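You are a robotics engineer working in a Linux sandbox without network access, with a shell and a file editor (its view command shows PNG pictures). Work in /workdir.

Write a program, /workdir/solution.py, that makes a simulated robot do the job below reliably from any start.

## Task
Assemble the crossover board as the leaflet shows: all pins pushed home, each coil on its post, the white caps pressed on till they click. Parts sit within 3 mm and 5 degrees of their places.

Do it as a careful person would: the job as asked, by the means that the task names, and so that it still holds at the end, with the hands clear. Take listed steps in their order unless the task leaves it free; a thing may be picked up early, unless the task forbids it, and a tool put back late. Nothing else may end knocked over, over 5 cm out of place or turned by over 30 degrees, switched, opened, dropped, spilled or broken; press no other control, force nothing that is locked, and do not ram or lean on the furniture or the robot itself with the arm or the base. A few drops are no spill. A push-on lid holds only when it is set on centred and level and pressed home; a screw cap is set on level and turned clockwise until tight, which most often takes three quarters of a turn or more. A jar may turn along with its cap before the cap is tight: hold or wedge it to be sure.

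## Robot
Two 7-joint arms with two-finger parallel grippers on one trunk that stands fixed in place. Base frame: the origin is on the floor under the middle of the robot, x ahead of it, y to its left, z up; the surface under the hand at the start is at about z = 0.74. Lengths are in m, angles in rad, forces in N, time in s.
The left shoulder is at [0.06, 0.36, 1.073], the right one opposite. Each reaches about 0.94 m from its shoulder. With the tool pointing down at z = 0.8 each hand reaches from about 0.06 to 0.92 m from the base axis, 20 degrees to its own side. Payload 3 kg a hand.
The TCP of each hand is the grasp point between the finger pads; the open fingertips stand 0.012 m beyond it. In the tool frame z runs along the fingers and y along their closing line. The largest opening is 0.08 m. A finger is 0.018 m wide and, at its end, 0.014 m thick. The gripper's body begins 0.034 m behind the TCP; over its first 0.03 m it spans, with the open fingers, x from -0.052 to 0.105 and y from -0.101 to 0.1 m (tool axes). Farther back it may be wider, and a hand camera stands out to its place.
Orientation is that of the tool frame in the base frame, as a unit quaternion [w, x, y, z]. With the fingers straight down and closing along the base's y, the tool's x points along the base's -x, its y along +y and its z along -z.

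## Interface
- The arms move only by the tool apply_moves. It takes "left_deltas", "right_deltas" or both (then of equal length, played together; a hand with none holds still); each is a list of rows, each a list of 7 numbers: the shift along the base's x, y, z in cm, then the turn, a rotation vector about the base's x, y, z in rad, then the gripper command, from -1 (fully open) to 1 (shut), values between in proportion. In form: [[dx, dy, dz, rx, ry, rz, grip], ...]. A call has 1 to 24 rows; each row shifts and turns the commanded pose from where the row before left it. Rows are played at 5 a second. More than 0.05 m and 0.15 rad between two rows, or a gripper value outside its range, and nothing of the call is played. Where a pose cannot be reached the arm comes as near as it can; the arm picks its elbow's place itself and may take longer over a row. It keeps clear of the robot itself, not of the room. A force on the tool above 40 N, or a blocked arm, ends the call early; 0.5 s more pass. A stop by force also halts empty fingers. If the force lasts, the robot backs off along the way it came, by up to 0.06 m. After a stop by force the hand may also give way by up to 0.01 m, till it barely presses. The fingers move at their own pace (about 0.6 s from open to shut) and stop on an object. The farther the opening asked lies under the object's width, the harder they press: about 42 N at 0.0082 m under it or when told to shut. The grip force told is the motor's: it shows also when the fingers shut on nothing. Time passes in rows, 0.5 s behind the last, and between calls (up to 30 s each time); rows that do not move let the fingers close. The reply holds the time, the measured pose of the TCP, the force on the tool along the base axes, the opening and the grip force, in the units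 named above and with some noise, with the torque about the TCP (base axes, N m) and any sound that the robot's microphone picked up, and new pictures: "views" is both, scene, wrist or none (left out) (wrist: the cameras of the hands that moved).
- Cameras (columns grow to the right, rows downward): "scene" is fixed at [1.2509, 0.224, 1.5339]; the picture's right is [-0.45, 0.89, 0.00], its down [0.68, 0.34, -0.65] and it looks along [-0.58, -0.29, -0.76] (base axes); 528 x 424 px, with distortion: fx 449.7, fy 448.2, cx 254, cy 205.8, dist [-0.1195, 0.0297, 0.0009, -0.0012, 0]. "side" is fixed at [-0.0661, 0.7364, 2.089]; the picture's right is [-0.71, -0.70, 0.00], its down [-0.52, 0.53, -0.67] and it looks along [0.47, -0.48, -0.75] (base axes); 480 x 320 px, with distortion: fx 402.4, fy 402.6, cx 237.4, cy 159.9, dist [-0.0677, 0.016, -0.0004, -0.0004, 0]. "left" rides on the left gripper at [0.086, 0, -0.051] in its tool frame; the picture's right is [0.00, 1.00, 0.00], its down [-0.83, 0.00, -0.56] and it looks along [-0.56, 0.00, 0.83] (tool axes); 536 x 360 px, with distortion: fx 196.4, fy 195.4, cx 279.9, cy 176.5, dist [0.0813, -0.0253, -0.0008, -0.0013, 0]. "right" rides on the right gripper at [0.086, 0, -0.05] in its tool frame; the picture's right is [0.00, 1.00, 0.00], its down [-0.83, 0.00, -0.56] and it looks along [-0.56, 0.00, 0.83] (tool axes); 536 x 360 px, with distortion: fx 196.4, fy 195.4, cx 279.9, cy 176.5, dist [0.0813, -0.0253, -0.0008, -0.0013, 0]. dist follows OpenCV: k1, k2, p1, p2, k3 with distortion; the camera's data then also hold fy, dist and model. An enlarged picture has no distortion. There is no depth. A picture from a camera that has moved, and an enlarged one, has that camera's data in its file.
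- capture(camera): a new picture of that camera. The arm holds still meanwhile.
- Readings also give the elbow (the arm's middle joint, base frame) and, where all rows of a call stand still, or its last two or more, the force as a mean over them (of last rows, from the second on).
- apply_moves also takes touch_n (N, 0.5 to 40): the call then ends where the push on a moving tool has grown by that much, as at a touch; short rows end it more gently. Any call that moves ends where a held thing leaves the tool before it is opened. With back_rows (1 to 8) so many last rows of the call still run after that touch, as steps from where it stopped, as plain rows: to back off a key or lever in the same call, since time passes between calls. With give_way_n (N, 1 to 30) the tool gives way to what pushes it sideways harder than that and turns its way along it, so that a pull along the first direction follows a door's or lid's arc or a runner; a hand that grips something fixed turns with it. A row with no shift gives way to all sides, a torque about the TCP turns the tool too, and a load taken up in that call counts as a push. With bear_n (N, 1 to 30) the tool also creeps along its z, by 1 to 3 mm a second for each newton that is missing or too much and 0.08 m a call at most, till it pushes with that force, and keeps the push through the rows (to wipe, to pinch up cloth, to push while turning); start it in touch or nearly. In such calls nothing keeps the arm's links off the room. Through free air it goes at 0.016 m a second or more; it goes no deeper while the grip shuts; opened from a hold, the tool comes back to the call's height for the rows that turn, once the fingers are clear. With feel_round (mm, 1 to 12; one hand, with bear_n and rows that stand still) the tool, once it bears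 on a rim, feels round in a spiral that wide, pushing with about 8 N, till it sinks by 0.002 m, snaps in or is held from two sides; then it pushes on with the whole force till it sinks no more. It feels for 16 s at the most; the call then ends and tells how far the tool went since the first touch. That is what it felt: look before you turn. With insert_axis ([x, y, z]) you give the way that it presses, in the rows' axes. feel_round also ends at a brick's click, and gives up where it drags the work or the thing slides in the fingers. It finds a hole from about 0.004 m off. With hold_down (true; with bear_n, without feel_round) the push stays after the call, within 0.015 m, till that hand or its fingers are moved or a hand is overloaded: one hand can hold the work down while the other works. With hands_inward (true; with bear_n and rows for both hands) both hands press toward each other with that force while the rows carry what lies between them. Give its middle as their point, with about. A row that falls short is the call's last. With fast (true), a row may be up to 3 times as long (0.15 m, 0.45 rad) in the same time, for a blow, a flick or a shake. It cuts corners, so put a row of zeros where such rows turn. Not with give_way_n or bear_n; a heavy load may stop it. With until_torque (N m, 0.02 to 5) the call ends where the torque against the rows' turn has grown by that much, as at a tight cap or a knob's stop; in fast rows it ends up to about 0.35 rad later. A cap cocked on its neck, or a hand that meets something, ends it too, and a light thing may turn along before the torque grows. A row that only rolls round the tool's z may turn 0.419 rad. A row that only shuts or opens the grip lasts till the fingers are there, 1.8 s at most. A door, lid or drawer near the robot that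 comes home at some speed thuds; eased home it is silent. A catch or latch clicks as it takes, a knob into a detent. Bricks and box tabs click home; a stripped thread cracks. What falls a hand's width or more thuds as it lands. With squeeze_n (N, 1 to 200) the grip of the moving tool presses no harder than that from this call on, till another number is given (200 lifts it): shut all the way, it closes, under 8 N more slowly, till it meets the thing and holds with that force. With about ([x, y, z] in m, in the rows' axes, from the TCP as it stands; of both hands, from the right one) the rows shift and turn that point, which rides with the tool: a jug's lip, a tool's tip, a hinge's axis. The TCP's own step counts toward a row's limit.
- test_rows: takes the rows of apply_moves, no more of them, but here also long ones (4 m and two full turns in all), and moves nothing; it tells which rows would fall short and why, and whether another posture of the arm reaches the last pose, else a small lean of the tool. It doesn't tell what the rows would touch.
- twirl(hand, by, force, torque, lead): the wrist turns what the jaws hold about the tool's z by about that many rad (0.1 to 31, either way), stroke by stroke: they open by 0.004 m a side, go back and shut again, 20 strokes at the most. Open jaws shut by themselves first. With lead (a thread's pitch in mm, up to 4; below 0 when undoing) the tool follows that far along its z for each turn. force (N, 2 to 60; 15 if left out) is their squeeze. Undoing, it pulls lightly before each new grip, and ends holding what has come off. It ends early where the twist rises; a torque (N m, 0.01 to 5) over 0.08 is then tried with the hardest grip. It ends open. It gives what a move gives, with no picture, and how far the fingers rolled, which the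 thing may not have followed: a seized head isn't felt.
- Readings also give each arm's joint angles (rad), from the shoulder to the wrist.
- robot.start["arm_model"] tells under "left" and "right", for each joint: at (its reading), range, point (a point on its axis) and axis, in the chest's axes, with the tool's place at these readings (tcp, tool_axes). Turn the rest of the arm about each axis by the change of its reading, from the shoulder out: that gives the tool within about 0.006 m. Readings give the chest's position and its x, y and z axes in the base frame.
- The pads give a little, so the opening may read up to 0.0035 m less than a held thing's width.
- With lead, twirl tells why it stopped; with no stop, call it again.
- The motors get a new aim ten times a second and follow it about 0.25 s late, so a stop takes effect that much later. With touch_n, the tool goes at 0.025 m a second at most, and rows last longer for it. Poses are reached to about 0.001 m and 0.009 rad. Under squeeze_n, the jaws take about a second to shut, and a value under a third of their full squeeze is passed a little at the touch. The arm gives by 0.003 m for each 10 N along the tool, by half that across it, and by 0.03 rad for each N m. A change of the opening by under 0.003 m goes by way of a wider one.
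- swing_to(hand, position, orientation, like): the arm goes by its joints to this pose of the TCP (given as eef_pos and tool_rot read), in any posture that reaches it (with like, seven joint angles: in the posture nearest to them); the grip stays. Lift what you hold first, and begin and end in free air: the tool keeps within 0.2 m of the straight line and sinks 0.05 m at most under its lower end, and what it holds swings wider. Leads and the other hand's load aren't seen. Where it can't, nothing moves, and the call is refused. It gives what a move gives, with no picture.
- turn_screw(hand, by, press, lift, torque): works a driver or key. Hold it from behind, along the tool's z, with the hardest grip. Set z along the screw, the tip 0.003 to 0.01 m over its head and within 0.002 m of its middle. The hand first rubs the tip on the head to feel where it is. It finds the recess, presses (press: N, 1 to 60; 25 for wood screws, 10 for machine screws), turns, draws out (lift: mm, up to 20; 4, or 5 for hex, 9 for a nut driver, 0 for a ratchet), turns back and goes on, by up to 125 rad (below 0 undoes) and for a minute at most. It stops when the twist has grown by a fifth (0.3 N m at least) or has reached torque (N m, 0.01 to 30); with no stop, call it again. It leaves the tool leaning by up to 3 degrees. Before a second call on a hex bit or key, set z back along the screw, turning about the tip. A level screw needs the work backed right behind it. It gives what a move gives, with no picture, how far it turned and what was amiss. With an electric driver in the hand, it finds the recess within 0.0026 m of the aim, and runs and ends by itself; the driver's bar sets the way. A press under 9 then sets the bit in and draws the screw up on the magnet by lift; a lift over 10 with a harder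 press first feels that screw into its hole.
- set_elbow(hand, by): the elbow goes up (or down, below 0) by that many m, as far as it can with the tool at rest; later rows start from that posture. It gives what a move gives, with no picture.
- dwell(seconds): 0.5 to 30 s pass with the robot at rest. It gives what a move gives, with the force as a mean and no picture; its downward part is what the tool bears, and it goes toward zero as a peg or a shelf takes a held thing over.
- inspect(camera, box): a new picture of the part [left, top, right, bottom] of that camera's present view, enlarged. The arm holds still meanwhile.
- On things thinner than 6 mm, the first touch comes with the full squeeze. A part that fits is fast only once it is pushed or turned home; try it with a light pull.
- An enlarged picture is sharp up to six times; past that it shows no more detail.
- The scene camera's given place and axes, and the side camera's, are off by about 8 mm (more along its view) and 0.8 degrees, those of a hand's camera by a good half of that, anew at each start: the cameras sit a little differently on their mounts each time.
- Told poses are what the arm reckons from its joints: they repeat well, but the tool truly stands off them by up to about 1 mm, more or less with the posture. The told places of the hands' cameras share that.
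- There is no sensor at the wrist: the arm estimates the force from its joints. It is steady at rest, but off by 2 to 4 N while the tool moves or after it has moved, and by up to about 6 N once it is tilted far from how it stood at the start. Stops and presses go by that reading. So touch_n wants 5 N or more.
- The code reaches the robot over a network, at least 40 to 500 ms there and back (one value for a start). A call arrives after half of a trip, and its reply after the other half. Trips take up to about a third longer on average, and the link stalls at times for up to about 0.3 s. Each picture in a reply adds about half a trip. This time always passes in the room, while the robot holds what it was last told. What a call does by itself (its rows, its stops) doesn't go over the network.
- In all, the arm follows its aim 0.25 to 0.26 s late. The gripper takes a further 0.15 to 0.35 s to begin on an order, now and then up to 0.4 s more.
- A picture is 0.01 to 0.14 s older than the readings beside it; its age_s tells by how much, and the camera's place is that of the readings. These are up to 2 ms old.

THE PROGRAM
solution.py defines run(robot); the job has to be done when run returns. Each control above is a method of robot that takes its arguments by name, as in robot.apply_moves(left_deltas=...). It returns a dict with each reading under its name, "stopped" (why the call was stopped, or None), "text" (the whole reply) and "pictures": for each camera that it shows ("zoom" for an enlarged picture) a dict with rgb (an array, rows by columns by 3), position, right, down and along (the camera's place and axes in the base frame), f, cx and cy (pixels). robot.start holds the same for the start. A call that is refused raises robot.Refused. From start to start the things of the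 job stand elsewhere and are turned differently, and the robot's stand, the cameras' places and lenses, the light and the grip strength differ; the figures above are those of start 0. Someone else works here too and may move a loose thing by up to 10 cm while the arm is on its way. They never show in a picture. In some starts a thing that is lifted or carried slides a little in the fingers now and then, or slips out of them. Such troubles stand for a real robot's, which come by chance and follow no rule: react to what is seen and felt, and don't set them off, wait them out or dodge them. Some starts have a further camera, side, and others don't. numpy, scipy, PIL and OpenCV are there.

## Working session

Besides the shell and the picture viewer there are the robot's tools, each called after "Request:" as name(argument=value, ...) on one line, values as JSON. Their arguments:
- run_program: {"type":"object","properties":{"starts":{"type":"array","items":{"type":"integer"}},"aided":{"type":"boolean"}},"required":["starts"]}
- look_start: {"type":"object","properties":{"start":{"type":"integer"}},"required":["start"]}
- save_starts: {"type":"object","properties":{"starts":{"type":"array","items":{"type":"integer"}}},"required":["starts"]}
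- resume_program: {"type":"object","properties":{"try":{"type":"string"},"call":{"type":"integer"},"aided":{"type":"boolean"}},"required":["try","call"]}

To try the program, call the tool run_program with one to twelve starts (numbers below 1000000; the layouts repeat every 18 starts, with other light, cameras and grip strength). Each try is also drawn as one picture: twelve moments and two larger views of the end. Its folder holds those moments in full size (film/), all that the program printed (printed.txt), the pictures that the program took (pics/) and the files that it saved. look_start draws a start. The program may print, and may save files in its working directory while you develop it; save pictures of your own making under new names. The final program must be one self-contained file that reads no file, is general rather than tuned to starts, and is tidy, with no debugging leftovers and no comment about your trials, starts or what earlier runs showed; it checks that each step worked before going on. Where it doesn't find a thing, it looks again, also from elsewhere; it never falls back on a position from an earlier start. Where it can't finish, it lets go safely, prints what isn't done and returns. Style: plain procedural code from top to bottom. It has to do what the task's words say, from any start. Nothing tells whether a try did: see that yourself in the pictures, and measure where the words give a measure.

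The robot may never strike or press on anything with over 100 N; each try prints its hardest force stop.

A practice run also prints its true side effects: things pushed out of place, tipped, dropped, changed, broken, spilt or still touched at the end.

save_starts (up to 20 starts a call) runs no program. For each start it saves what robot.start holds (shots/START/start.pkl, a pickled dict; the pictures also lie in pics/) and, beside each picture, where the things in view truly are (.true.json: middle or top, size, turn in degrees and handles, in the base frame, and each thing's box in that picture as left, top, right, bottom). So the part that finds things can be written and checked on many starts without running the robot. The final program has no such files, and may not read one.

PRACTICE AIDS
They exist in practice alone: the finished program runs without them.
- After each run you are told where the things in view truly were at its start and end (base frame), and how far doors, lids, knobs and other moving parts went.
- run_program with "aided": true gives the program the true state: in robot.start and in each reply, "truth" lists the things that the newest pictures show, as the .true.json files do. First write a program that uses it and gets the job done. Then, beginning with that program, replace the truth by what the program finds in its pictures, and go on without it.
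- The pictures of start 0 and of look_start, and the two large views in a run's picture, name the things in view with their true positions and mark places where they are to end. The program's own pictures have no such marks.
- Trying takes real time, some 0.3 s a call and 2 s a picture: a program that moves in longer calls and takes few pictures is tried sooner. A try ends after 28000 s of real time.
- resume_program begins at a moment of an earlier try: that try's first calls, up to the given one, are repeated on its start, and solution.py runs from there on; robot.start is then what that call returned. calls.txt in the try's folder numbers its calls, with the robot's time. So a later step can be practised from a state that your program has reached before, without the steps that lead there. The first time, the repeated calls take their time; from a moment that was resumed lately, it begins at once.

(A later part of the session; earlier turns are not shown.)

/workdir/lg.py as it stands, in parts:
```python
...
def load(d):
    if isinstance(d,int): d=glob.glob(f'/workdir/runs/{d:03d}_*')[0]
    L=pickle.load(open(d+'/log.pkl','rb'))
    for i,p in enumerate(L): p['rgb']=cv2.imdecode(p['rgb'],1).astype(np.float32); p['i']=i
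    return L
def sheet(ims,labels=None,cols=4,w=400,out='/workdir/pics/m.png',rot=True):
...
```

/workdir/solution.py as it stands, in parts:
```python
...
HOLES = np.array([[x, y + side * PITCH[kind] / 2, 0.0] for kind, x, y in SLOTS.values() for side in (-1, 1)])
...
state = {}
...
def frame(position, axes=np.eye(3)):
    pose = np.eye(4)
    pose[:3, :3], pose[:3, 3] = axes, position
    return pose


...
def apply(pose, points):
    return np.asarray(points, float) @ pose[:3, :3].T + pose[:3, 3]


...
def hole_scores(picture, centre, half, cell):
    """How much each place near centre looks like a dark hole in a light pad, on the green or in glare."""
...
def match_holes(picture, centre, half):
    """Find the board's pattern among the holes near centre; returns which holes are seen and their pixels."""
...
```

```bash
cd /workdir && ls runs/025_start319 runs/025_start319/pics runs/025_start322/pics | head -150; cat vw.py; cat new/c_see.py
```

```text
runs/025_start319:
calls.txt
film
film.png
pics
printed.txt
solution.py

runs/025_start319/pics:
000_left.json
000_left.png
000_right.json
000_right.png
000_scene.json
000_scene.png
000_side.json
000_side.png
003_zoom.json
003_zoom.png
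007_zoom.json
007_zoom.png
013_zoom.json
013_zoom.png
018_zoom.json
018_zoom.png
024_zoom.json
024_zoom.png
028_zoom.json
028_zoom.png
033_zoom.json
033_zoom.png
039_zoom.json
039_zoom.png
050_zoom.json
050_zoom.png
056_zoom.json
056_zoom.png
062_zoom.json
062_zoom.png
068_zoom.json
068_zoom.png
071_zoom.json
071_zoom.png
077_zoom.json
077_zoom.png
083_zoom.json
083_zoom.png
086_zoom.json
086_zoom.png
092_zoom.json
092_zoom.png
096_zoom.json
096_zoom.png

runs/025_start322/pics:
000_left.json
000_left.png
000_right.json
000_right.png
000_scene.json
000_scene.png
000_side.json
000_side.png
003_zoom.json
003_zoom.png
007_zoom.json
007_zoom.png
013_zoom.json
013_zoom.png
018_zoom.json
018_zoom.png
024_zoom.json
024_zoom.png
028_zoom.json
028_zoom.png
033_zoom.json
033_zoom.png
040_zoom.json
040_zoom.png
051_zoom.json
051_zoom.png
057_zoom.json
057_zoom.png
063_zoom.json
063_zoom.png
069_zoom.json
069_zoom.png
072_zoom.json
072_zoom.png
078_zoom.json
078_zoom.png
084_zoom.json
084_zoom.png
091_zoom.json
091_zoom.png
099_zoom.json
099_zoom.png
113_zoom.json
113_zoom.png
119_zoom.json
119_zoom.png
127_zoom.json
127_zoom.png
137_zoom.json
137_zoom.png
143_zoom.json
143_zoom.png
150_zoom.json
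150_zoom.png
161_zoom.json
161_zoom.png
166_zoom.json
166_zoom.png
172_zoom.json
172_zoom.png
187_zoom.json
187_zoom.png
192_zoom.json
192_zoom.png
198_zoom.json
198_zoom.png
209_zoom.json
209_zoom.png
215_zoom.json
215_zoom.png
221_zoom.json
221_zoom.png
231_zoom.json
231_zoom.png
237_zoom.json
237_zoom.png
248_zoom.json
248_zoom.png
259_zoom.json
259_zoom.png
267_zoom.json
267_zoom.png
275_zoom.json
275_zoom.png
278_zoom.json
278_zoom.png
281_zoom.json
281_zoom.png
285_zoom.json
285_zoom.png
291_zoom.json
291_zoom.png
294_zoom.json
294_zoom.png
298_zoom.json
# vw.py cols w run:idx,idx run:idx ...
import sys,lg,glob
ims=[];lab=[]
for a in sys.argv[3:]:
    r,ix=a.split(':'); L=lg.load(glob.glob('runs/'+r.replace('s','_start'))[0])
    for i in ix.split(','):
        b=[int(x) for x in i.split('-')]
        for p in L[b[0]:b[-1]+1]: ims.append(p['rgb']); lab.append(f"{r} {p['i']} {p['tag']}")
lg.sheet(ims,lab,int(sys.argv[1]),int(sys.argv[2]))


# ---------------------------------------------------------------- pictures

def camera_pose(picture):
    """The told pose of the camera, set right by the measured error of its mount."""
    return picture["told"] @ nudge(state[picture["hand"]]["mount"])


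def project(picture, points, camera=None):
    """The pixels at which the picture shows the points."""
    camera = camera_pose(picture) if camera is None else camera
    seen = (np.asarray(points) - camera[:3, 3]) @ camera[:3, :3]
    return seen[..., :2] / np.maximum(seen[..., 2:], 1e-3) * picture["f"] + picture["centre"]


def cast(picture, pixels, z):
    """Where the rays through the pixels meet the height z."""
    camera = camera_pose(picture)
    flat = (np.asarray(pixels, float) - picture["centre"]) / picture["f"]
    rays = np.concatenate([flat, np.ones_like(flat[..., :1])], -1) @ camera[:3, :3].T
    return camera[:3, 3] + rays * (z - camera[2, 3]) / np.minimum(rays[..., 2:], -1e-3)


def pixel_size(picture, point):
    """How long a pixel is at the point's distance."""
    camera = camera_pose(picture)
    return max((point - camera[:3, 3]) @ camera[:3, 2], 0.01) / picture["f"]


def sample(image, pixels):
    """The image's values at an array of pixels."""
    flat = np.resize(pixels.astype(np.float32), (pixels.size // 2048 + 1, 1024, 2))
    values = cv2.remap(image, flat, None, cv2.INTER_LINEAR, borderMode=cv2.BORDER_REPLICATE)
    return values.reshape(-1, *image.shape[2:])[:pixels.size // 2].reshape(*pixels.shape[:-1], *image.shape[2:])


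def plan_view(picture, image, centre, half, cell):
    """The image laid flat on the level plane through centre; also the place of each of its cells."""
    hx, hy = np.round(np.broadcast_to(half, 2) / cell)
    x, y = np.meshgrid(np.arange(-hx, hx + 1) * cell, np.arange(-hy, hy + 1) * cell, indexing="ij")
    places = np.asarray(centre) + np.stack([x, y, np.zeros_like(x)], -1)
    return sample(image, project(picture, places)), places


def look(hand, points):
    """An enlarged picture from the hand camera that takes in the points."""
    lens = state[hand]["lens"]
    size = np.array(lens["rgb"].shape[1::-1])
    camera = tool(hand) @ frame(CAMERA_AT, CAMERA_AXES) @ nudge(state[hand]["mount"])
    flat = np.clip(project({"f": 1.0, "centre": 0.0}, points, camera), -1.4, 1.4)
    r2 = (flat ** 2).sum(1, keepdims=True)
    pixels = flat * (1 + lens["dist"][0] * r2 + lens["dist"][1] * r2 ** 2) * lens["f"] + [lens["cx"], lens["cy"]]
    half = size / 2 * np.clip((np.ptp(pixels, axis=0) / size).max(), 1 / 6, 0.98)
    centre = np.clip((pixels.min(0) + pixels.max(0)) / 2, half, size - half)
    box = [int(round(edge)) for edge in (*(centre - half), *(centre + half))]
    zoom = note(state["robot"].inspect(camera=hand, box=box))["pictures"]["zoom"]
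    axes = Rotation.from_matrix(np.array([zoom["right"], zoom["down"], zoom["along"]]).T).as_matrix()
    return {"hand": hand, "rgb": np.asarray(zoom["rgb"], np.float32), "told": frame(zoom["position"], axes),
            "f": zoom["f"], "centre": np.array([zoom["cx"], zoom["cy"]])}


def look_from(hand, axes, distance, target, half, up=0.0):
    """Bring the camera to that distance from the target and take a picture of the box round it."""
    travel(hand, viewpoint(hand, axes, distance, target), tolerance=0.01)
    return look(hand, around(target, half, up))


def balance_colours(picture):
    """Learn the camera's colour cast from the table, the commonest colour in a wide picture."""
    pixels = picture["rgb"].reshape(-1, 3) + 1
    tint = np.log(pixels[:, [0, 2]] / pixels[:, 1:2])
    counts, reds, blues = np.histogram2d(*tint.T, bins=30, range=[(-0.6, 0.0), (0.0, 0.6)])
    i, j = np.unravel_index(cv2.blur(counts, (3, 3)).argmax(), counts.shape)
    of_table = np.abs(tint - [reds[i] + 0.01, blues[j] + 0.01]).max(1) < 0.05
    state[picture["hand"]]["gain"] = (TABLE_RGB / np.median(pixels[of_table], axis=0)).astype(np.float32)


def fill(picture, solids):
    """1 where the picture shows one of the solids, each given as points."""
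    mask = np.zeros(picture["rgb"].shape[:2], np.uint8)
    for points in solids:
        pixels = np.rint(project(picture, points).clip(-9999, 9999)).astype(np.int32)
        cv2.fillConvexPoly(mask, cv2.convexHull(pixels), 1)
    return mask


def colour_mask(picture, kind):
    """1 where the picture has the colour of this kind of thing."""
    arm = state[picture["hand"]]
    if "hsv" not in picture:
        smooth = cv2.GaussianBlur(picture["rgb"], (0, 0), 0.8)
        balanced = smooth * arm["gain"]       # a burnt-out channel is at least as bright as the others
        balanced = np.where(smooth > 246, balanced.max(2, keepdims=True), balanced)
        picture["hsv"] = cv2.split(cv2.cvtColor(balanced, cv2.COLOR_RGB2HSV))
    if kind not in picture:
        hue, saturation, value = picture["hsv"]
        mask = np.any([((hue - first) % 360 <= last - first) & (saturation >= palest) & (saturation <= richest)
                       & (value > darkest) for first, last, palest, richest, darkest in COLOUR[kind]], axis=0)
        if COLOUR[kind] == GREEN:             # the board is green too, but a little bluer
            board = mask & (fill(picture, [apply(arm["board"], around([0, 0, 0], np.add(BOARD, 0.003)))]) > 0)
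            mask[board] = hue[board] < np.median(hue[board]) - 3.5 if board.any() else False
        picture[kind] = mask.astype(np.uint8)
    return picture[kind]


def tones(picture):
    """The picture as two tints and a weakened brightness, so that shadows count for little."""
    if "tones" not in picture:
        logs = np.log(cv2.GaussianBlur(picture["rgb"], (0, 0), 0.8) + 15)
        picture["tones"] = logs @ np.float32([[0.71, 0.41, 0.15], [0.0, -0.82, 0.15], [-0.71, 0.41, 0.15]])
    return picture["tones"]


# ---------------------------------------------------------------- fitting a part's shape to pictures

# The ways in which a fit may shift and turn a pose, one a row; a whole row costs as much as a pixel's miss.
ANYHOW = np.diag([0.05, 0.05, 0.05, 1.0, 1.0, 1.0])
LEVEL, STANDING, SLIDING = ANYHOW[[0, 1, 2, 5]], ANYHOW[[0, 1, 5]], ANYHOW[[0, 1]]
ALL_WAYS = np.array([[np.cos(a), np.sin(a)] for a in np.linspace(0, 2 * np.pi, 32, endpoint=False)])


def moved(kind, pose, step):
    """The pose shifted by step[:3] and turned about the part's middle by step[3:], along the base's axes."""
    centre = middle(kind, pose)
    return frame(centre) @ nudge(step) @ frame(-centre) @ pose


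def adjust(kind, pose, freedom, misses):
    """The pose nearby that makes misses(pose), in pixels, smallest; and the misses that remain."""
    fit = least_squares(lambda x: np.r_[misses(moved(kind, pose, x @ freedom)), x], np.zeros(len(freedom)),
                        loss="soft_l1", x_scale="jac", max_nfev=20, ftol=1e-4)
    return moved(kind, pose, fit.x @ freedom), fit.fun[:-len(freedom)]


def blobs(picture, kind, known=()):
    """The patches of the kind's colour that lie wholly in the picture and aren't the known things (kinds and poses).

    Each is given by its outermost pixels in ALL_WAYS, with a third column that tells where a known thing may hide more.
    """
    pixel = pixel_size(picture, cast(picture, np.array(picture["rgb"].shape[1::-1]) / 2, TABLE))
    mask, hiding = colour_mask(picture, kind), np.zeros(picture["rgb"].shape[:2], np.uint8)
    for other, pose in known:
        shape = cv2.dilate(fill(picture, [apply(pose, corners(other))]), disc(0.0015 / pixel))
        mask, hiding = mask > (shape & colour_mask(picture, other)), hiding | shape
    hiding = cv2.dilate(hiding, disc(0.001 / pixel + 1))
    tidying = [(cv2.MORPH_CLOSE, 0.003), (cv2.MORPH_OPEN, 0.0012)]
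    for operation, radius in tidying[::-1] if COLOUR[kind] in (WHITE, GREEN) else tidying:
        mask = cv2.morphologyEx(mask.astype(np.uint8), operation, disc(max(radius / pixel, 1)))
    found = []
    for outline in cv2.findContours(mask, cv2.RETR_EXTERNAL, cv2.CHAIN_APPROX_SIMPLE)[0]:
        x, y = outline[(outline[:, 0] @ ALL_WAYS.T).argmax(0), 0].T
        whole = 0 < x.min() < x.max() < mask.shape[1] - 1 and 0 < y.min() < y.max() < mask.shape[0] - 1
        if whole and cv2.contourArea(outline) > 30:
            found.append(np.c_[x, y, hiding[y, x]])
    return found


def blob_middle(blob):
    return (blob.min(0) + blob.max(0))[:2] / 2


def fit_blobs(kind, pose, views, freedom):
    """Fit the part's silhouette to a blob in each (picture, blob); returns the pose and the mean miss in m."""
    body, cameras = corners(kind), [camera_pose(picture) for picture, _ in views]
    edges = np.vstack([blob for _, blob in views])
    extents = (edges[:, :2] * np.tile(ALL_WAYS, (len(views), 1))).sum(1) + 0.5

    def misses(option):
        beyond = np.concatenate([(project(picture, apply(option, body), camera) @ ALL_WAYS.T).max(0)
                                 for (picture, _), camera in zip(views, cameras)]) - extents
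        return np.where((edges[:, 2] > 0) & (beyond > 0), 0.05 * beyond, beyond)
    pose, left = adjust(kind, pose, freedom, misses)
    return pose, np.abs(left).mean() * pixel_size(views[0][0], pose[:3, 3])


def rim(picture, kind, pose, count=90):
    """Points of the part along its silhouette, with their pixels and outward normals."""
    body = corners(kind)
    flat = project(picture, apply(pose, body))
    order = cv2.convexHull(flat.astype(np.float32), returnPoints=False)[:, 0]
    order = np.r_[order, order[0]]
    sides = np.diff(flat[order], axis=0)
    ends = np.r_[0, np.cumsum(np.linalg.norm(sides, axis=1))]
    at = (np.arange(count) + 0.5) / count * ends[-1]
    points = np.c_[tuple(np.interp(at, ends, body[order, k]) for k in range(3))]
    along = sides[np.searchsorted(ends, at) - 1]
    normals = along[:, ::-1] * [1, -1] / np.linalg.norm(along, axis=1, keepdims=True)
    return points, project(picture, apply(pose, points)), normals


def edge_strength(picture, kind, pixels, normals, reach):
    """How much each place within reach pixels along the normals looks like the edge of such a part."""
    line = pixels[..., None, :] + np.arange(-reach - 3, reach + 4)[:, None] * normals[:, None]
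    shade, own = sample(tones(picture), line), sample(colour_mask(picture, kind).astype(np.float32), line)
    step = np.linalg.norm(shade[..., 4:-2, :] - shade[..., 2:-4, :], axis=-1)
    return step / (step + 0.15) * (0.25 + 0.75 * own[..., :-6]) * (1 - 0.6 * own[..., 6:])


def best_shift(kind, pose, pictures, spacing, *spans):
    """The pose, shifted so that its silhouette lies best on edges; each span is a way and how far along it to try."""
    shifts = np.zeros((1, 3))
    for way, first, last in spans:
        lengths = np.linspace(first, last, int((last - first) / spacing) + 2)
        shifts = (shifts[:, None] + np.outer(lengths, way)).reshape(-1, 3)
    scores = 0
    for picture in pictures:
        points, _, normals = rim(picture, kind, pose, 60)
        reach = max(int(0.4 * spacing / pixel_size(picture, pose[:3, 3])), 1)
        pixels = project(picture, apply(pose, points) + shifts[:, None])
        scores += edge_strength(picture, kind, pixels, normals, reach).max(2).mean(1)
    return frame(shifts[scores.argmax()]) @ pose


def fit_standing(kind, pose, picture, radius):
    """Fit a part that has kept its height and tilt and is within radius of the pose."""
    pose = best_shift(kind, pose, [picture], radius / 8, *[(way, -radius, radius) for way in np.eye(3)[:2]])
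    return fit_edges(kind, pose, [picture], SLIDING if is_round(kind) and tilt(pose) < 0.1 else STANDING)


def fit_edges(kind, pose, pictures, freedom, reach=0.002):
    """Draw the part's silhouette onto the edges in the pictures; returns the pose and the share of it on edges."""
    start = pose
    for shrink in (1, 0.5, 0.25):
        marks = []
        for picture in pictures:
            extent = max(int(reach * shrink / pixel_size(picture, pose[:3, 3])), 3)
            points, pixels, normals = rim(picture, kind, pose)
            offsets = np.arange(-extent, extent + 1)
            strength = edge_strength(picture, kind, pixels, normals, extent)
            peak = offsets[(strength * np.exp(-0.3 * (offsets / extent) ** 2)).argmax(1)]
            weights = strength ** 3 * (np.abs(offsets - peak[:, None]) <= 1) + 1e-9
            targets = (pixels * normals).sum(1) + weights @ offsets / weights.sum(1)
            good = strength.max(1) > 0.12
            marks.append((picture, camera_pose(picture), points[good], normals[good], targets[good]))
        pose, misses = adjust(kind, start, freedom, lambda option: np.concatenate(
            [(project(picture, apply(option, points), camera) * normals).sum(1) - targets
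             for picture, camera, points, normals, targets in marks]))
    slack = max(1.2, 0.0005 / pixel_size(pictures[0], pose[:3, 3]))
    return pose, (np.abs(misses) < slack).sum() / (len(pixels) * len(pictures))
```

```bash
cd /workdir && cat new/d_board.py
```

```text
# ---------------------------------------------------------------- the board and the cameras' mounts

def hole_scores(picture, centre, half, cell):
    """How much each place near centre looks like a dark hole in a light pad, on the green or in glare."""
    n = int(round(0.0040 / cell))
    r = np.hypot(*np.meshgrid(np.arange(-n, n + 1), np.arange(-n, n + 1))) * cell
    blur = max(0.0003, 0.8 * pixel_size(picture, centre)) / cell
    flat, places = plan_view(picture, picture["rgb"][..., 0], centre, np.asarray(half) + n * cell, cell)
    scores = []
    for ground in (-0.6, 0.6):
        pad = np.select([r < 0.0018, r < 0.0034], [-1.0, 1.0], ground).astype(np.float32)
        pad = cv2.GaussianBlur(pad, (0, 0), blur)
        clear = cv2.matchTemplate(flat, pad, cv2.TM_CCOEFF) > 3 * np.abs(pad - pad.mean()).sum()
        scores.append(cv2.matchTemplate(flat, pad, cv2.TM_CCOEFF_NORMED) * clear)
    return np.maximum(*scores), places[n:-n, n:-n]


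def find_hole(picture, near, radius):
    """The pixel of the hole within radius of near, or None."""
    cell = 0.0002
    scores, places = hole_scores(picture, near, radius, cell)
    i, j = np.unravel_index(scores.argmax(), scores.shape)
    if scores[i, j] < 0.55 or not (0 < i < scores.shape[0] - 1 and 0 < j < scores.shape[1] - 1):
        return None
    peak = [(a - c) / (2 * (a + c - 2 * b) - 1e-9) for a, b, c in (scores[i - 1:i + 2, j], scores[i, j - 1:j + 2])]
    return project(picture, places[i, j] + cell * np.array([*peak, 0.0]))


def match_holes(picture, centre, half):
    """Find the board's pattern among the holes near centre; returns which holes are seen and their pixels."""
    scores, places = hole_scores(picture, centre, half, 0.0006)
    peaks = (scores == cv2.dilate(scores, np.ones((9, 9)))) & (scores > 0.5)
    spots = places[peaks][np.argsort(-scores[peaks])[:60]]
    seen, pattern = spots @ [1, 1j, 0], HOLES @ [1, 1j, 0]
    best = np.zeros(len(HOLES), bool), None
    for a, b in [(0, 5), (1, 4), (7, 11), (6, 10), (0, 8), (3, 14), (2, 11)]:
        stretch = (seen[None] - seen[:, None]) / (pattern[b] - pattern[a])
        for i, j in np.argwhere((np.abs(np.abs(stretch) - 1) < 0.08) & (np.abs(np.angle(stretch)) < 0.8)):
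            gaps = np.abs(seen[i] + stretch[i, j] * (pattern - pattern[a])[:, None] - seen)
            if (gaps.min(1) < 0.0025).sum() > best[0].sum():
                best = gaps.min(1) < 0.0025, gaps.argmin(1)
    return (HOLES[best[0]], project(picture, spots[best[1][best[0]]])) if best[0].sum() >= 10 else None


def find_board(hand):
    """The board's rough pose."""
    for x, y, yaw in [(0.73, 0.0, 0.0), (0.70, 0.0, -0.6), (0.62, 0.12, 0.0), (0.62, -0.12, 0.0), (0.78, 0.1, -0.3)]:
        centre = np.array([x, y * SIDE[hand], TABLE + BOARD_RISE])
        picture = look_from(hand, hand_axes(yaw * SIDE[hand]), 0.27, centre, (0.10, 0.17))
        match = match_holes(picture, centre, (0.15, 0.22))
        if match:
            holes, seen = match[0], cast(picture, match[1], centre[2])
            axes = turn("z", np.angle(np.vdot((holes - holes.mean(0)) @ [1, 1j, 0], seen @ [1, 1j, 0])))
            return frame(seen.mean(0) - axes @ holes.mean(0), axes)
    raise Failed("the board was not found")


def solve_mount(hand, board, views):
    """Solve for the camera's mount and the board's pose from views of (picture, holes, pixels)."""
    def misses(x):
        pose = frame(x[6:9], turn("z", x[9]))
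        return np.concatenate([(project(picture, apply(pose, holes), picture["told"] @ nudge(x)) - pixels).ravel()
                               for picture, holes, pixels in views])
    guess = np.r_[state[hand]["mount"], board[:3, 3], heading(board)]
    fit = least_squares(misses, guess, loss="soft_l1", f_scale=0.5, x_scale=0.001)
    state[hand]["mount"] = fit.x[:6]
    debug("mount", hand, [len(v[1]) for v in views], np.round(fit.x * 1000, 2), np.median(np.abs(fit.fun)).round(2))
    return frame(fit.x[6:9], turn("z", fit.x[9])), np.median(np.abs(fit.fun))


def calibrate(hand, board):
    """Look at the holes from several sides, to learn how the camera sits and where this arm finds the board."""
    centre, views = apply(board, HOLES.mean(0)), []
    for yaw, lean, roll in [(-30, -12, 0), (0, 15, 15), (0, 0, -20), (45, -12, 0), (90, -12, 0), (90, 12, -10),
                            (60, -20, 10), (20, -20, 0), (-45, 0, 10), (0, -5, 0)]:
        axes = hand_axes(*np.radians([-yaw * SIDE[hand], lean, -roll * SIDE[hand]]))
        picture = look_from(hand, board[:3, :3] @ axes, 0.20, centre, (0.04, 0.125))
        match = match_holes(picture, centre, (0.09, 0.15))
        views += [(picture, *match)] if match else []
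        if len(views) == 6:
            break
    if len(views) < 4:
        raise Failed(f"the {hand} camera did not see enough of the board's holes")
    board, _ = solve_mount(hand, board, views)
    for k, (picture, holes, pixels) in enumerate(views):
        finer = [find_hole(picture, hole, 0.002) for hole in apply(board, holes)]
        views[k] = picture, holes, np.array([old if new is None else new for old, new in zip(pixels, finer)])
    state[hand]["board"], miss = solve_mount(hand, board, views)
    if miss > 1.0:
        raise Failed(f"the {hand} camera's views of the board do not agree")
```

```bash
cd /workdir && cat new/e_find.py
```

```text
# ---------------------------------------------------------------- finding the loose parts

def needed(kind):
    """How many parts of this kind are still to be placed."""
    return sum(STEPS[step][0] == kind for step in STEPS if step not in state["done"])


def forget(*things):
    state["loose"] = [other for other in state["loose"] if not any(other is thing for thing in things)]


def on_block(point):
    return "block" in state and within(state["block"], np.array(SIZE["kitting block"][:2]) / 2, point)


def block_top(hand):
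    return table(hand) + SIZE["kitting block"][2]


def in_groove(point):
    across = apply(np.linalg.inv(state["block"]), point)[1] if on_block(point) else np.inf
    return np.abs(across - np.array(GROOVES)).min() < 0.004


def stood(position, yaw):
    """An upright pose with that yaw or its opposite, whichever is nearer to the way the board's slots run."""
    return frame(position, turn("z", yaw % np.pi))


def spot_block(picture):
    """Note the kitting block's pose, if the picture shows all of it."""
    hand, kind = picture["hand"], "kitting block"
    for blob in sorted(blobs(picture, kind), key=lambda blob: cv2.contourArea(blob[:, :2].copy()))[-1:]:
        place = cast(picture, blob_middle(blob), table(hand))
        fits = [fit_blobs(kind, stood(place, yaw), [(picture, blob)], STANDING) for yaw in (0.0, 0.8, 1.6, 2.4)]
        pose, miss = min(fits, key=lambda fit: fit[1])
        debug("block", np.round(pose[:2, 3], 4), np.degrees(heading(pose)).round(1), round(miss * 1000, 1))
        pose, share = fit_edges(kind, pose, [picture], STANDING, 0.006)
        debug("blockfit", np.round(pose[:2, 3], 4), np.degrees(heading(pose)).round(1), round(share, 2))
        if miss < 0.008 and share > 0.6:
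            state["block"] = stood(pose[:3, 3], heading(pose))


def spot_leaflet(picture, centre, half):
    """Note where the leaflet's foot is and how far it reaches to this hand's side."""
    hand = picture["hand"]
    white, places = plan_view(picture, colour_mask(picture, "cap"), centre, half, CELL)
    white[places[..., 0] < state[hand]["board"][0, 3] + HOLDER[0] + 0.005] = 0
    for operation, radius in ((cv2.MORPH_OPEN, 0.002), (cv2.MORPH_CLOSE, 0.008), (cv2.MORPH_OPEN, 0.014)):
        white = cv2.morphologyEx(white, operation, disc(radius / CELL))
    if white.any():
        x, y, _ = places[white > 0].T
        state[hand]["leaflet"] = x.min(), SIDE[hand] * (SIDE[hand] * y[x < x.min() + 0.03]).max()
        debug("leaflet", hand, np.round(state[hand]["leaflet"], 3))


def could_be(picture, kind, blob):
    """Whether the blob is about as large as the part could look."""
    pixel = pixel_size(picture, cast(picture, blob_middle(blob), TABLE + 0.02))
    size = pixel * np.array(cv2.minAreaRect(blob[:, :2].copy())[1])
    return size.min() > 0.4 * min(SIZE[kind]) and 0.45 * max(SIZE[kind]) < size.max() < max(SIZE[kind]) + 0.07


def known_things(hand, things):
    """The kind and pose of all that is fixed, and of those of the things that are known for sure."""
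    known = fixed_things(hand) + [(thing["kind"], thing["pose"]) for thing in things if thing["sure"]]
    return known + [("silver disc", pose @ frame(0.033 * UP)) for kind, pose in known if kind == "blue capacitor"]


def covered(picture, blob, known):
    """Whether the blob's middle lies on one of the known things."""
    column, row = blob_middle(blob).astype(int)
    return fill(picture, [apply(pose, corners(kind)) for kind, pose in known])[row, column] > 0


def enclosed(point, known):
    """Whether the point is well inside one of the known things, a post aside."""
    return any((np.abs((point - middle(kind, pose)) @ pose[:3, :3]) < 0.4 * np.array(SIZE[kind])).all()
               for kind, pose in known if kind != "post")


def sight(picture, kind, guess, radius):
    """Look for an upright part round the guess; returns the thing, with how sure that is."""
    top = raised(guess, SIZE[kind][2] - SLICE)
    pose, share = max(fit_standing(kind, guess, picture, radius), fit_standing(kind + " top", top, picture, radius),
                      key=lambda fit: fit[1])
    pose, place = at_height(pose, guess[2, 3]), pose[:3, 3]
    steady = in_groove(place) if kind in PITCH else not within(state[picture["hand"]]["board"], HOLDER, place)
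    sure = share if steady and share > (0.65 if kind in PITCH else 0.85) else 0.0
    return {"kind": kind, "pose": pose if sure else guess, "sure": sure, "share": share}


def standing_at(picture, kind, blob):
    """The pose of an upright part that would be seen at the blob, standing on whatever is there."""
    levels, waist = table(picture["hand"]) + 0.002 * np.arange(25, -1, -1), 0.6 * SIZE[kind][2]
    places = cast(picture, blob_middle(blob), levels[:, None] + waist) - waist * UP
    landed = heights(picture["hand"], 0.0)[tuple(cells(places).T)] > levels - 0.001
    return stood(places[landed.argmax()], heading(state["block"]) if "block" in state else np.pi / 2)


def take_stock(picture, centre, half):
    """Renew what is known of the loose things round centre; returns those that are in the picture."""
    hand = picture["hand"]
    foot, end = state[hand].get("leaflet", (np.inf, 0.0))
    before = [thing for thing in state["loose"] if within(frame(centre), half, thing["pose"][:3, 3])]
    forget(*before)
    things = [sight(picture, thing["kind"], thing["pose"], 0.004) for thing in before
              if thing["sure"] and tilt(thing["pose"]) < 0.01]
    things = [thing for thing in things if thing["sure"] > 0.8]
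    known = known_things(hand, things + state["loose"])
    sights = [(sight(picture, kind, standing_at(picture, kind, blob), 0.01), blob)
              for kind in filter(needed, SIZE) for blob in blobs(picture, kind, known) if could_be(picture, kind, blob)]
    for thing, blob in sorted(sights, key=lambda pair: (-pair[0]["sure"], -pair[0]["share"])):
        kind, place, known = thing["kind"], thing["pose"][:3, 3], known_things(hand, things)
        if covered(picture, blob, known) or enclosed(middle(kind, thing["pose"]), known):
            thing["sure"] = 0.0
        found = sum(other["kind"] == kind and other["sure"] > 0 for other in state["loose"] + things)
        missing = found < needed(kind) and all("gain" in state[side] for side in SIDE)
        on_leaflet = place[0] > foot and SIDE[hand] * (end - place[1]) > -0.03
        if (thing["sure"] or missing) and within(frame(centre), half, place) and not on_leaflet:
            things.append(thing)
    state["loose"] += things
    debug_things(picture, things)
    return things


def survey(hand):
    """Look down on this hand's side of the table."""
    centre, half = np.array([0.73, 0.23 if hand == "left" else -0.27, table(hand)]), (0.24, 0.19)
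    make_way(hand)
    state[hand]["opening"] = 0.004
    picture = look_from(hand, hand_axes(-SIDE[hand] * np.pi / 2, -0.42), 0.33, centre, half)
    if "gain" not in state[hand]:
        balance_colours(picture)
        spot_leaflet(picture, centre, half)
    spot_block(picture)
    return take_stock(picture, centre, half)


def scout(hand, place):
    """Look down on the table round the place."""
    centre = np.array([place[0], place[1], table(hand)])
    make_way(hand)
    state[hand]["opening"] = 0.004
    picture = look_from(hand, hand_axes(bearing(hand, centre), -0.3), 0.27, centre, 0.13)
    spot_block(picture)
    return take_stock(picture, centre, 0.13)


def mark_contrast(picture, kind, pose):
    """How plainly the picture shows the part's underside (its pins, or a cap's hollow) where the pose has it."""
    view = camera_pose(picture)[:3, 3] - pose[:3, 3]
    facing = -view @ pose[:3, 2] / np.linalg.norm(view)
    if facing < (0.25 if kind == "cap" else -0.3):
        return None
    if kind == "cap":
        marks, aside = apply(pose, [[0.0, 0.0, 0.0]]), 0.0075
    else:
        marks, aside = apply(pose, np.vstack([pins(kind) * [1, 1, share] for share in (0.55, 0.7, 0.85)])), 0.0022
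    across = np.cross(view, pose[:3, 2])
    across *= aside / np.linalg.norm(across)
    shade = sample(tones(picture), project(picture, marks[:, None] + np.outer([-1, 0, 1], across)))
    return np.linalg.norm(shade[:, [0, 2]] - shade[:, 1:2], axis=2).min(1).mean()


def right_way_round(kind, pose, pictures):
    """Of the poses with the same silhouette, the one that has the part's underside where it is seen."""
    flipped = pose @ frame(SIZE[kind][2] * UP, turn("x", np.pi))
    ends = sorted([pose, flipped], key=tilt)
    if kind in COILS:
        return ends[0]
    options = ends
    if has_hidden_pins(kind):                 # if they can't be seen, it leans on both: their row is level
        options = [end @ frame(np.zeros(3), turn("z", level_angle(end) + roll))
                   for end in ends for roll in np.radians(np.arange(0, 180, 4))]
    unseen, scores = 0.28 if tilt(ends[0]) < 0.1 and in_groove(ends[0][:3, 3]) else 0.14, []
    for option in options:
        contrasts = [mark_contrast(picture, kind, option) for picture in pictures]
        scores.append(np.median([contrast for contrast in contrasts if contrast is not None] or [unseen]))
    debug("ends", kind, np.round([max(scores[:len(scores)//2]), max(scores[len(scores)//2:])], 3), np.round([tilt(e) for e in ends], 2))
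    return options[int(np.argmax(scores))]


def fit_anyhow(kind, centre, pictures, views):
    """Fit the part on each of its faces and at a slant, from its blobs on; returns the best pose and its share."""
    fits = []
    for tip in [np.eye(3), turn("x", np.pi / 2), turn("y", np.pi / 2)][:2 if is_round(kind) else 3]:
        guesses = [frame(centre, turn("z", yaw) @ tip) @ frame(-SIZE[kind][2] / 2 * UP) for yaw in (0.0, 0.8, 1.6, 2.4)]
        for freedom, bonus in ((LEVEL, 0.08), (ANYHOW, 0.0)):
            pose, _ = min((fit_blobs(kind, guess, views, freedom) for guess in guesses), key=lambda fit: fit[1])
            pose = best_shift(kind, pose, pictures, 0.0012, *[(way, -0.005, 0.005) for way in np.eye(3)])
            fits.append((*fit_edges(kind, pose, pictures, freedom), bonus))
    return max(fits, key=lambda fit: fit[1] + fit[2])[:2]


def examine(hand, thing, swings):
    """Look at the thing closely from three sides to learn how it lies; returns whether it is that kind of part."""
    kind, centre = thing["kind"], middle(thing["kind"], thing["pose"])
    known, pictures, views = known_things(hand, [other for other in state["loose"] if other is not thing]), [], []
    for swing in swings:
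        axes = hand_axes(bearing(hand, centre) - SIDE[hand] * swing, 0.1)
        picture = look_from(hand, axes, 0.14, centre - 0.02 * UP, max(SIZE[kind]) / 2 + 0.02, 0.04)
        pictures.append(picture)
        near = [blob for blob in blobs(picture, kind, known) if could_be(picture, kind, blob)]
        if near:
            views.append((picture, min(near, key=lambda blob: apart(blob_middle(blob), project(picture, centre)))))
    if len(views) < 2:
        return False
    pose, share = fit_anyhow(kind, centre, pictures, views)
    if share < 0.75 and len(views) == 3:      # glare or a neighbour may have spoilt one of the blobs
        fits = [fit_anyhow(kind, centre, pictures, views[:k] + views[k + 1:]) for k in range(3)]
        pose, share = max([(pose, share)] + fits, key=lambda fit: fit[1])
    pose = right_way_round(kind, pose, pictures)
    if tilt(pose) < 0.1:
        yaw = heading(state["block"]) if is_round(kind) and on_block(centre) else heading(pose)
        pose = stood(middle(kind, pose) - SIZE[kind][2] / 2 * UP, yaw)
    ground = heights(hand, 0.0, thing)[tuple(cells(middle(kind, pose)))]
    if abs(ground - lowest(kind, pose)) < 0.0025:
        pose = raised(pose, ground - lowest(kind, pose))
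    debug_examined(pictures, kind, pose, share)
    if share < 0.55 or enclosed(middle(kind, pose), fixed_things(hand)):
        return False
    thing.update(pose=pose, sure=share, examined=True)
    return True


def find(kind, last_seen):
    """A loose part of this kind; given last_seen, the one that went missing there rather than another that is known."""
    own = "right" if kind in PITCH else "left"
    searches = [(own, None), (own, (0.72, 0.0)), (OTHER[own], None), (own, (0.58, 0.0)), (OTHER[own], (0.72, 0.0))]
    searches += [(hand, (x, y * SIDE[hand])) for hand in (own, OTHER[own]) for x in (0.62, 0.84) for y in (0.2, 0.42)]
    others = []
    if last_seen is not None:
        searches.insert(0, (own if last_seen[1] * SIDE[own] > -0.06 else OTHER[own], last_seen))
        others = [thing["pose"][:3, 3] for thing in state["loose"] if thing["kind"] == kind and thing["sure"]]
    for count, (hand, place) in enumerate(searches):
        things = [thing for thing in (survey(hand) if place is None else scout(hand, place))
                  if thing["kind"] == kind and all(apart(thing["pose"][:3, 3], other) > 0.01 for other in others)]
        origin = SHOULDER[hand] if last_seen is None else last_seen
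        for thing in sorted(things, key=lambda thing: (last_seen is None and not thing["sure"],
                                                       apart(thing["pose"][:3, 3], origin) - 0.1 * thing["share"])):
            swings = np.array([0.3, -0.9, 1.5]) + 0.3 * (count % 3)
            if (thing["sure"] and last_seen is None) or examine(hand, thing, swings):
                forget(*[other for other in state["loose"]
                         if not other["sure"] and COLOUR[other["kind"]] == COLOUR[kind]])
                return thing
            if not thing["sure"]:
                forget(thing)
    raise Failed(f"no {kind} was found")
```

```bash
cd /workdir && cat > sh.py <<'E'
# sh.py run cols w names...
import sys,lg,numpy as np,glob
from PIL import Image
d=glob.glob('runs/'+sys.argv[1].replace('s','_start'))[0]+'/pics/'
ims=[np.array(Image.open(glob.glob(d+n+'*.png')[0]).convert('RGB')) for n in sys.argv[4:]]
lg.sheet(ims,sys.argv[4:],int(sys.argv[2]),int(sys.argv[3]))
E
python3 sh.py 025s319 3 520 000_scene 003 007 039 050 056 062 068 071 077 083 086 && cp pics/m.png pics/m319.png; ls runs/025_start322/pics/*.png | tail -12; cat runs/025_start319/calls.txt | cut -c1-150 | sed -n 1,90p
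```

```text
runs/025_start322/pics/237_zoom.png
runs/025_start322/pics/248_zoom.png
runs/025_start322/pics/259_zoom.png
runs/025_start322/pics/267_zoom.png
runs/025_start322/pics/275_zoom.png
runs/025_start322/pics/278_zoom.png
runs/025_start322/pics/281_zoom.png
runs/025_start322/pics/285_zoom.png
runs/025_start322/pics/291_zoom.png
runs/025_start322/pics/294_zoom.png
runs/025_start322/pics/298_zoom.png
runs/025_start322/pics/301_zoom.png
1 2.2 s apply_moves
2 4.8 s apply_moves
3 4.9 s inspect
4 6.7 s apply_moves
5 7.9 s apply_moves
6 8.0 s inspect
7 9.3 s apply_moves
8 10.3 s apply_moves
9 11.3 s apply_moves
10 12.5 s apply_moves
11 12.6 s inspect
12 13.8 s apply_moves
13 14.9 s apply_moves
14 16.0 s apply_moves
15 17.2 s apply_moves
16 17.3 s inspect
17 18.6 s apply_moves
18 19.6 s apply_moves
19 20.6 s apply_moves
20 22.0 s apply_moves
21 22.1 s inspect
22 24.2 s apply_moves
23 25.4 s apply_moves
24 25.5 s inspect
25 26.9 s apply_moves
26 28.3 s apply_moves
27 29.4 s set_elbow
28 29.5 s inspect
29 31.3 s apply_moves
30 32.4 s apply_moves
31 33.4 s apply_moves
32 34.5 s apply_moves
33 34.6 s inspect
34 37.3 s apply_moves
35 38.4 s apply_moves
36 39.4 s apply_moves
37 40.4 s apply_moves
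38 41.6 s apply_moves
39 43.2 s apply_moves
40 45.7 s apply_moves
41 47.7 s apply_moves
42 47.8 s inspect
43 49.1 s apply_moves
44 50.1 s apply_moves
45 51.2 s apply_moves
46 52.4 s apply_moves
47 52.5 s inspect
48 53.7 s apply_moves
49 54.7 s apply_moves
50 55.8 s apply_moves
51 57.0 s apply_moves
52 57.1 s inspect
53 58.4 s apply_moves
54 59.5 s apply_moves
55 60.5 s apply_moves
56 62.0 s apply_moves
57 62.1 s inspect
58 64.2 s apply_moves
59 65.4 s apply_moves
60 65.5 s inspect
61 66.8 s apply_moves
62 68.0 s apply_moves
63 69.2 s set_elbow
64 70.3 s apply_moves
65 70.5 s inspect
66 71.9 s apply_moves
67 72.9 s apply_moves
68 74.0 s apply_moves
69 75.4 s apply_moves
70 75.5 s inspect
71 77.0 s apply_moves
72 78.6 s apply_moves
73 78.7 s inspect
74 80.0 s apply_moves
75 81.2 s apply_moves
76 82.4 s apply_moves
77 84.0 s apply_moves
78 84.1 s inspect
79 85.8 s apply_moves
80 87.4 s apply_moves
81 87.5 s inspect
82 91.0 s apply_moves
83 92.3 s apply_moves
```

View /workdir/pics/m319.png

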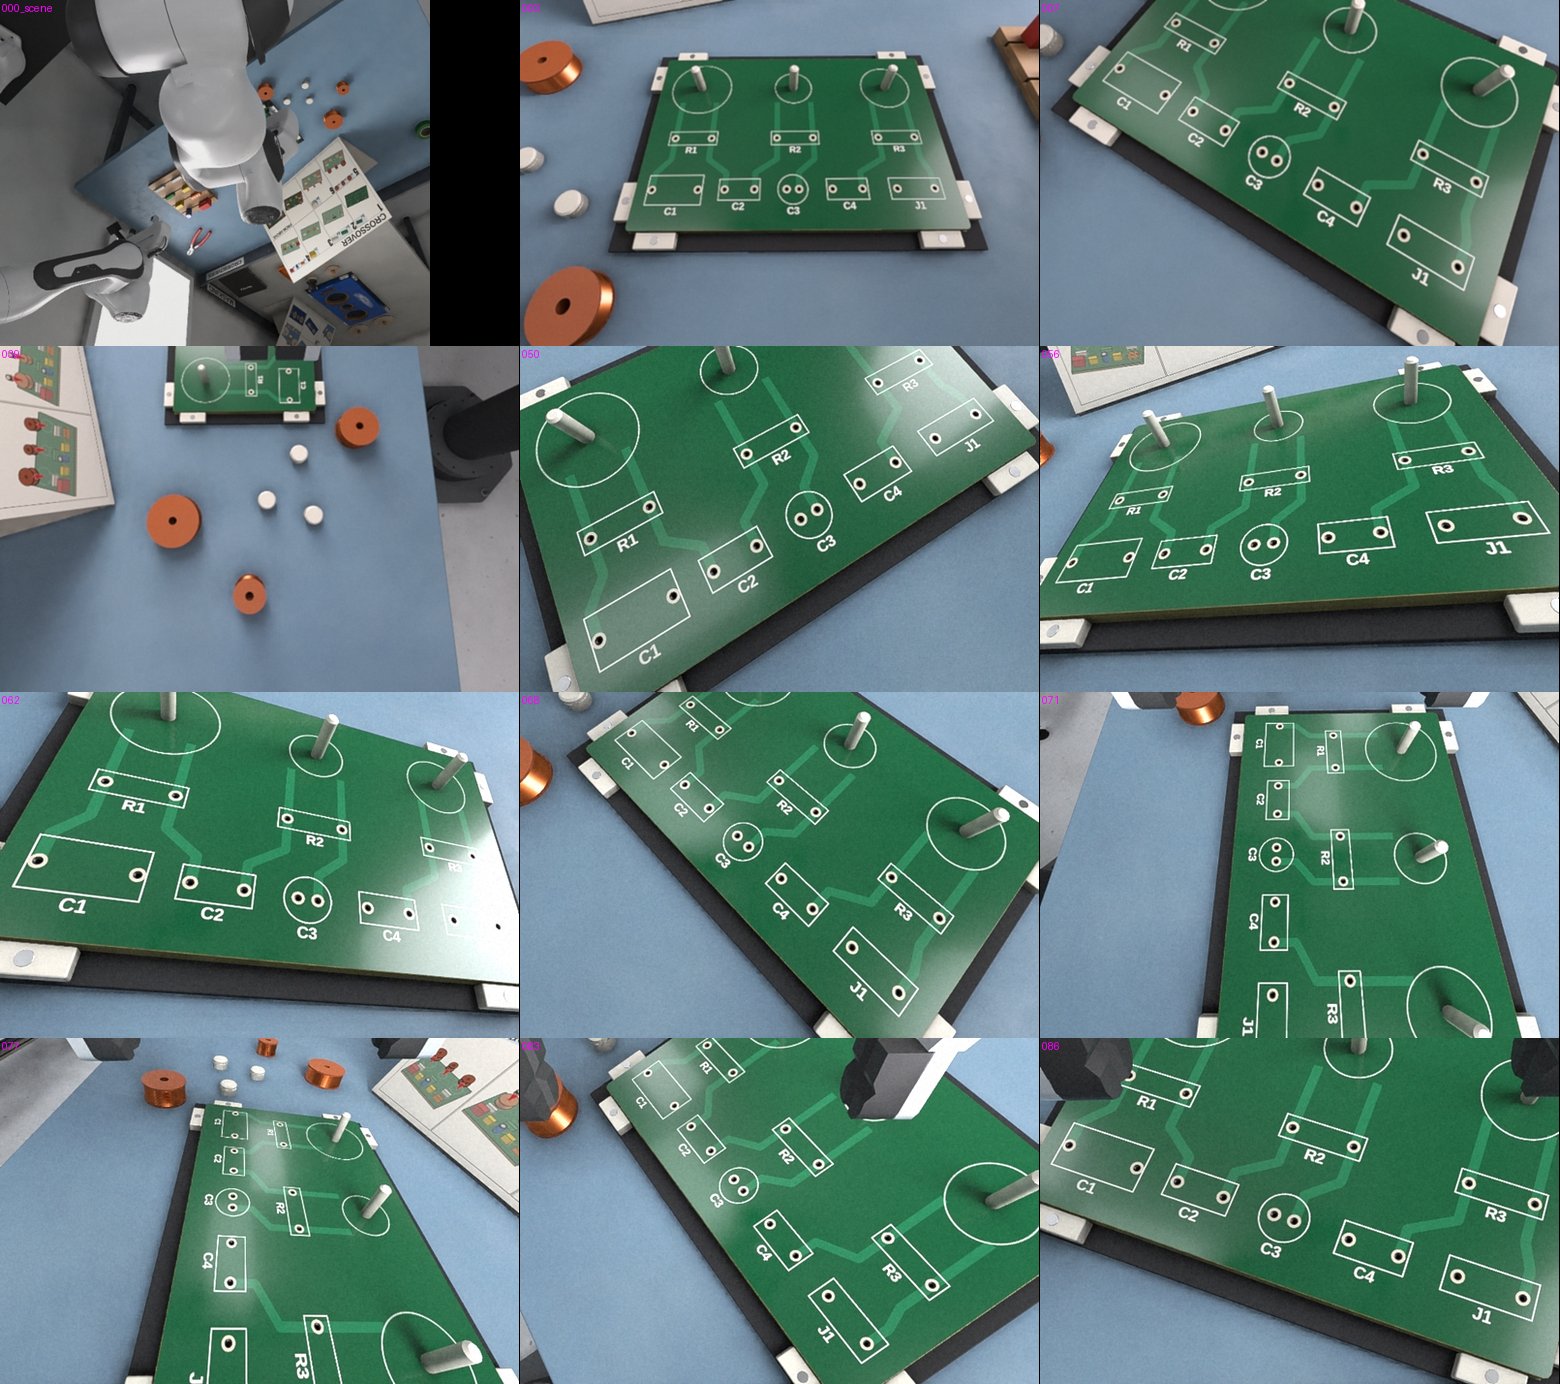

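```bash
cd /workdir && cat runs/025_start319/pics/050_zoom.json; cat > t32.py <<'E'
import sys,json,glob,numpy as np,importlib
from PIL import Image
import solution as S
def pic(d,n,hand):
    z=json.load(open(f'{d}/pics/{n}_zoom.json'))
    axes=S.Rotation.from_matrix(np.array([z["right"],z["down"],z["along"]]).T).as_matrix()
    return {"hand":hand,"rgb":np.asarray(Image.open(f'{d}/pics/{n}_zoom.png').convert('RGB'),np.float32),"told":S.frame(z["position"],axes),"f":z["f"],"centre":np.array([z["cx"],z["cy"]])}
if __name__=='__main__':
    d='runs/025_start319'
    S.state.update(left={'mount':np.zeros(6)},right={'mount':np.zeros(6)})
    board=S.frame([0.745,-0.005,0.7535]); centre=S.apply(board,S.HOLES.mean(0))
    for n in '050 056 062 068 071 077 083 086 092 096'.split():
        p=pic(d,n,'right')
        scores,places=S.hole_scores(p,centre,(0.09,0.15),0.0006)
        peaks=(scores==S.cv2.dilate(scores,np.ones((9,9))))&(scores>0.5)
        m=S.match_holes(p,centre,(0.09,0.15))
        H=S.apply(board,S.HOLES); sp=places[peaks]
        dd=np.linalg.norm(H[:,None]-sp[None],axis=2)
        print(n,peaks.sum(),np.sort(scores[peaks])[::-1][:20].round(2),None if m is None else len(m[0]))
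        print('    ',(dd.min(1)*1000).round(0))
E
python3 t32.py
```

```text
{"position": [0.6693, 0.0192, 0.9487], "right": [0.5035, 0.864, 0.0011], "down": [0.7996, -0.4665, 0.3782], "along": [0.3274, -0.1896, -0.9257], "f": 348.2, "cx": 254.1, "cy": 269.4, "age_s": 0.047}050 27 [0.95 0.94 0.92 0.9  0.9  0.88 0.88 0.87 0.86 0.86 0.86 0.85 0.84 0.8
 0.76 0.76 0.74 0.69 0.68 0.67] None
     [ 6.  8.  3.  2. 11.  7.  4.  5.  6.  4. 11.  8.  3.  3.  7.  9.]
056 25 [0.92 0.91 0.91 0.91 0.91 0.9  0.9  0.89 0.89 0.88 0.88 0.88 0.87 0.87
 0.79 0.78 0.67 0.67 0.67 0.66] 16
     [ 5.  8.  4.  3. 11.  8.  3.  4.  5.  4. 10.  8.  2.  1.  6.  8.]
062 26 [0.94 0.93 0.92 0.92 0.92 0.91 0.9  0.9  0.89 0.88 0.87 0.87 0.86 0.85
 0.74 0.72 0.71 0.69 0.69 0.65] None
     [ 8. 10.  5.  4.  9.  9.  3.  5.  5.  3. 11.  8.  0.  1.  7. 10.]
068 29 [0.95 0.93 0.93 0.93 0.92 0.91 0.9  0.89 0.89 0.87 0.87 0.84 0.81 0.79
 0.74 0.73 0.71 0.71 0.7  0.69] None
     [ 9. 11.  6.  6. 10.  8.  4.  5.  4.  2.  9.  6.  2.  2.  7. 10.]
071 28 [0.93 0.93 0.93 0.93 0.92 0.92 0.92 0.89 0.89 0.89 0.88 0.84 0.83 0.81
 0.74 0.72 0.72 0.68 0.68 0.66] None
     [ 9.  9.  4.  5. 12.  7.  4.  6.  3.  2. 17.  5.  1.  2.  8. 11.]
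077 31 [0.94 0.93 0.92 0.92 0.91 0.91 0.89 0.89 0.88 0.81 0.81 0.8  0.8  0.78
 0.73 0.71 0.67 0.66 0.65 0.63] None
     [10. 10.  4.  6. 12.  7.  5.  7.  3.  1. 25.  5.  2.  2.  9. 13.]
083 29 [0.93 0.92 0.92 0.91 0.91 0.91 0.9  0.9  0.89 0.89 0.87 0.87 0.87 0.86
 0.83 0.77 0.75 0.71 0.71 0.68] None
     [14.  2. 11. 11. 11. 11.  9.  8.  6.  6.  9.  7.  7.  8. 12. 13.]
086 28 [0.92 0.91 0.91 0.9  0.9  0.9  0.89 0.88 0.88 0.87 0.87 0.86 0.85 0.76
 0.72 0.71 0.69 0.67 0.67 0.66] None
     [12.  9.  9.  9.  9. 10.  7.  8.  5.  5.  9.  7.  5.  5. 10. 12.]
092 31 [0.95 0.95 0.94 0.94 0.93 0.92 0.92 0.91 0.91 0.9  0.9  0.89 0.89 0.85
 0.74 0.73 0.72 0.69 0.69 0.68] 16
     [ 6.  8.  2.  2.  9.  7.  3.  5.  5.  4. 11.  8.  2.  2.  7. 10.]
096 27 [0.95 0.94 0.93 0.92 0.91 0.91 0.91 0.91 0.9  0.9  0.89 0.85 0.82 0.77
 0.74 0.72 0.72 0.7  0.67 0.66] None
     [ 6.  8.  3.  3. 10.  8.  3.  5.  5.  3. 10.  8.  1.  1.  6.  9.]
```

```bash
cd /workdir && python3 sh.py 025s322 3 520 000_scene 091 099 231 248 259 267 275 278 281 285 291 && cp pics/m.png pics/m322.png
```

```text
(no output)
```

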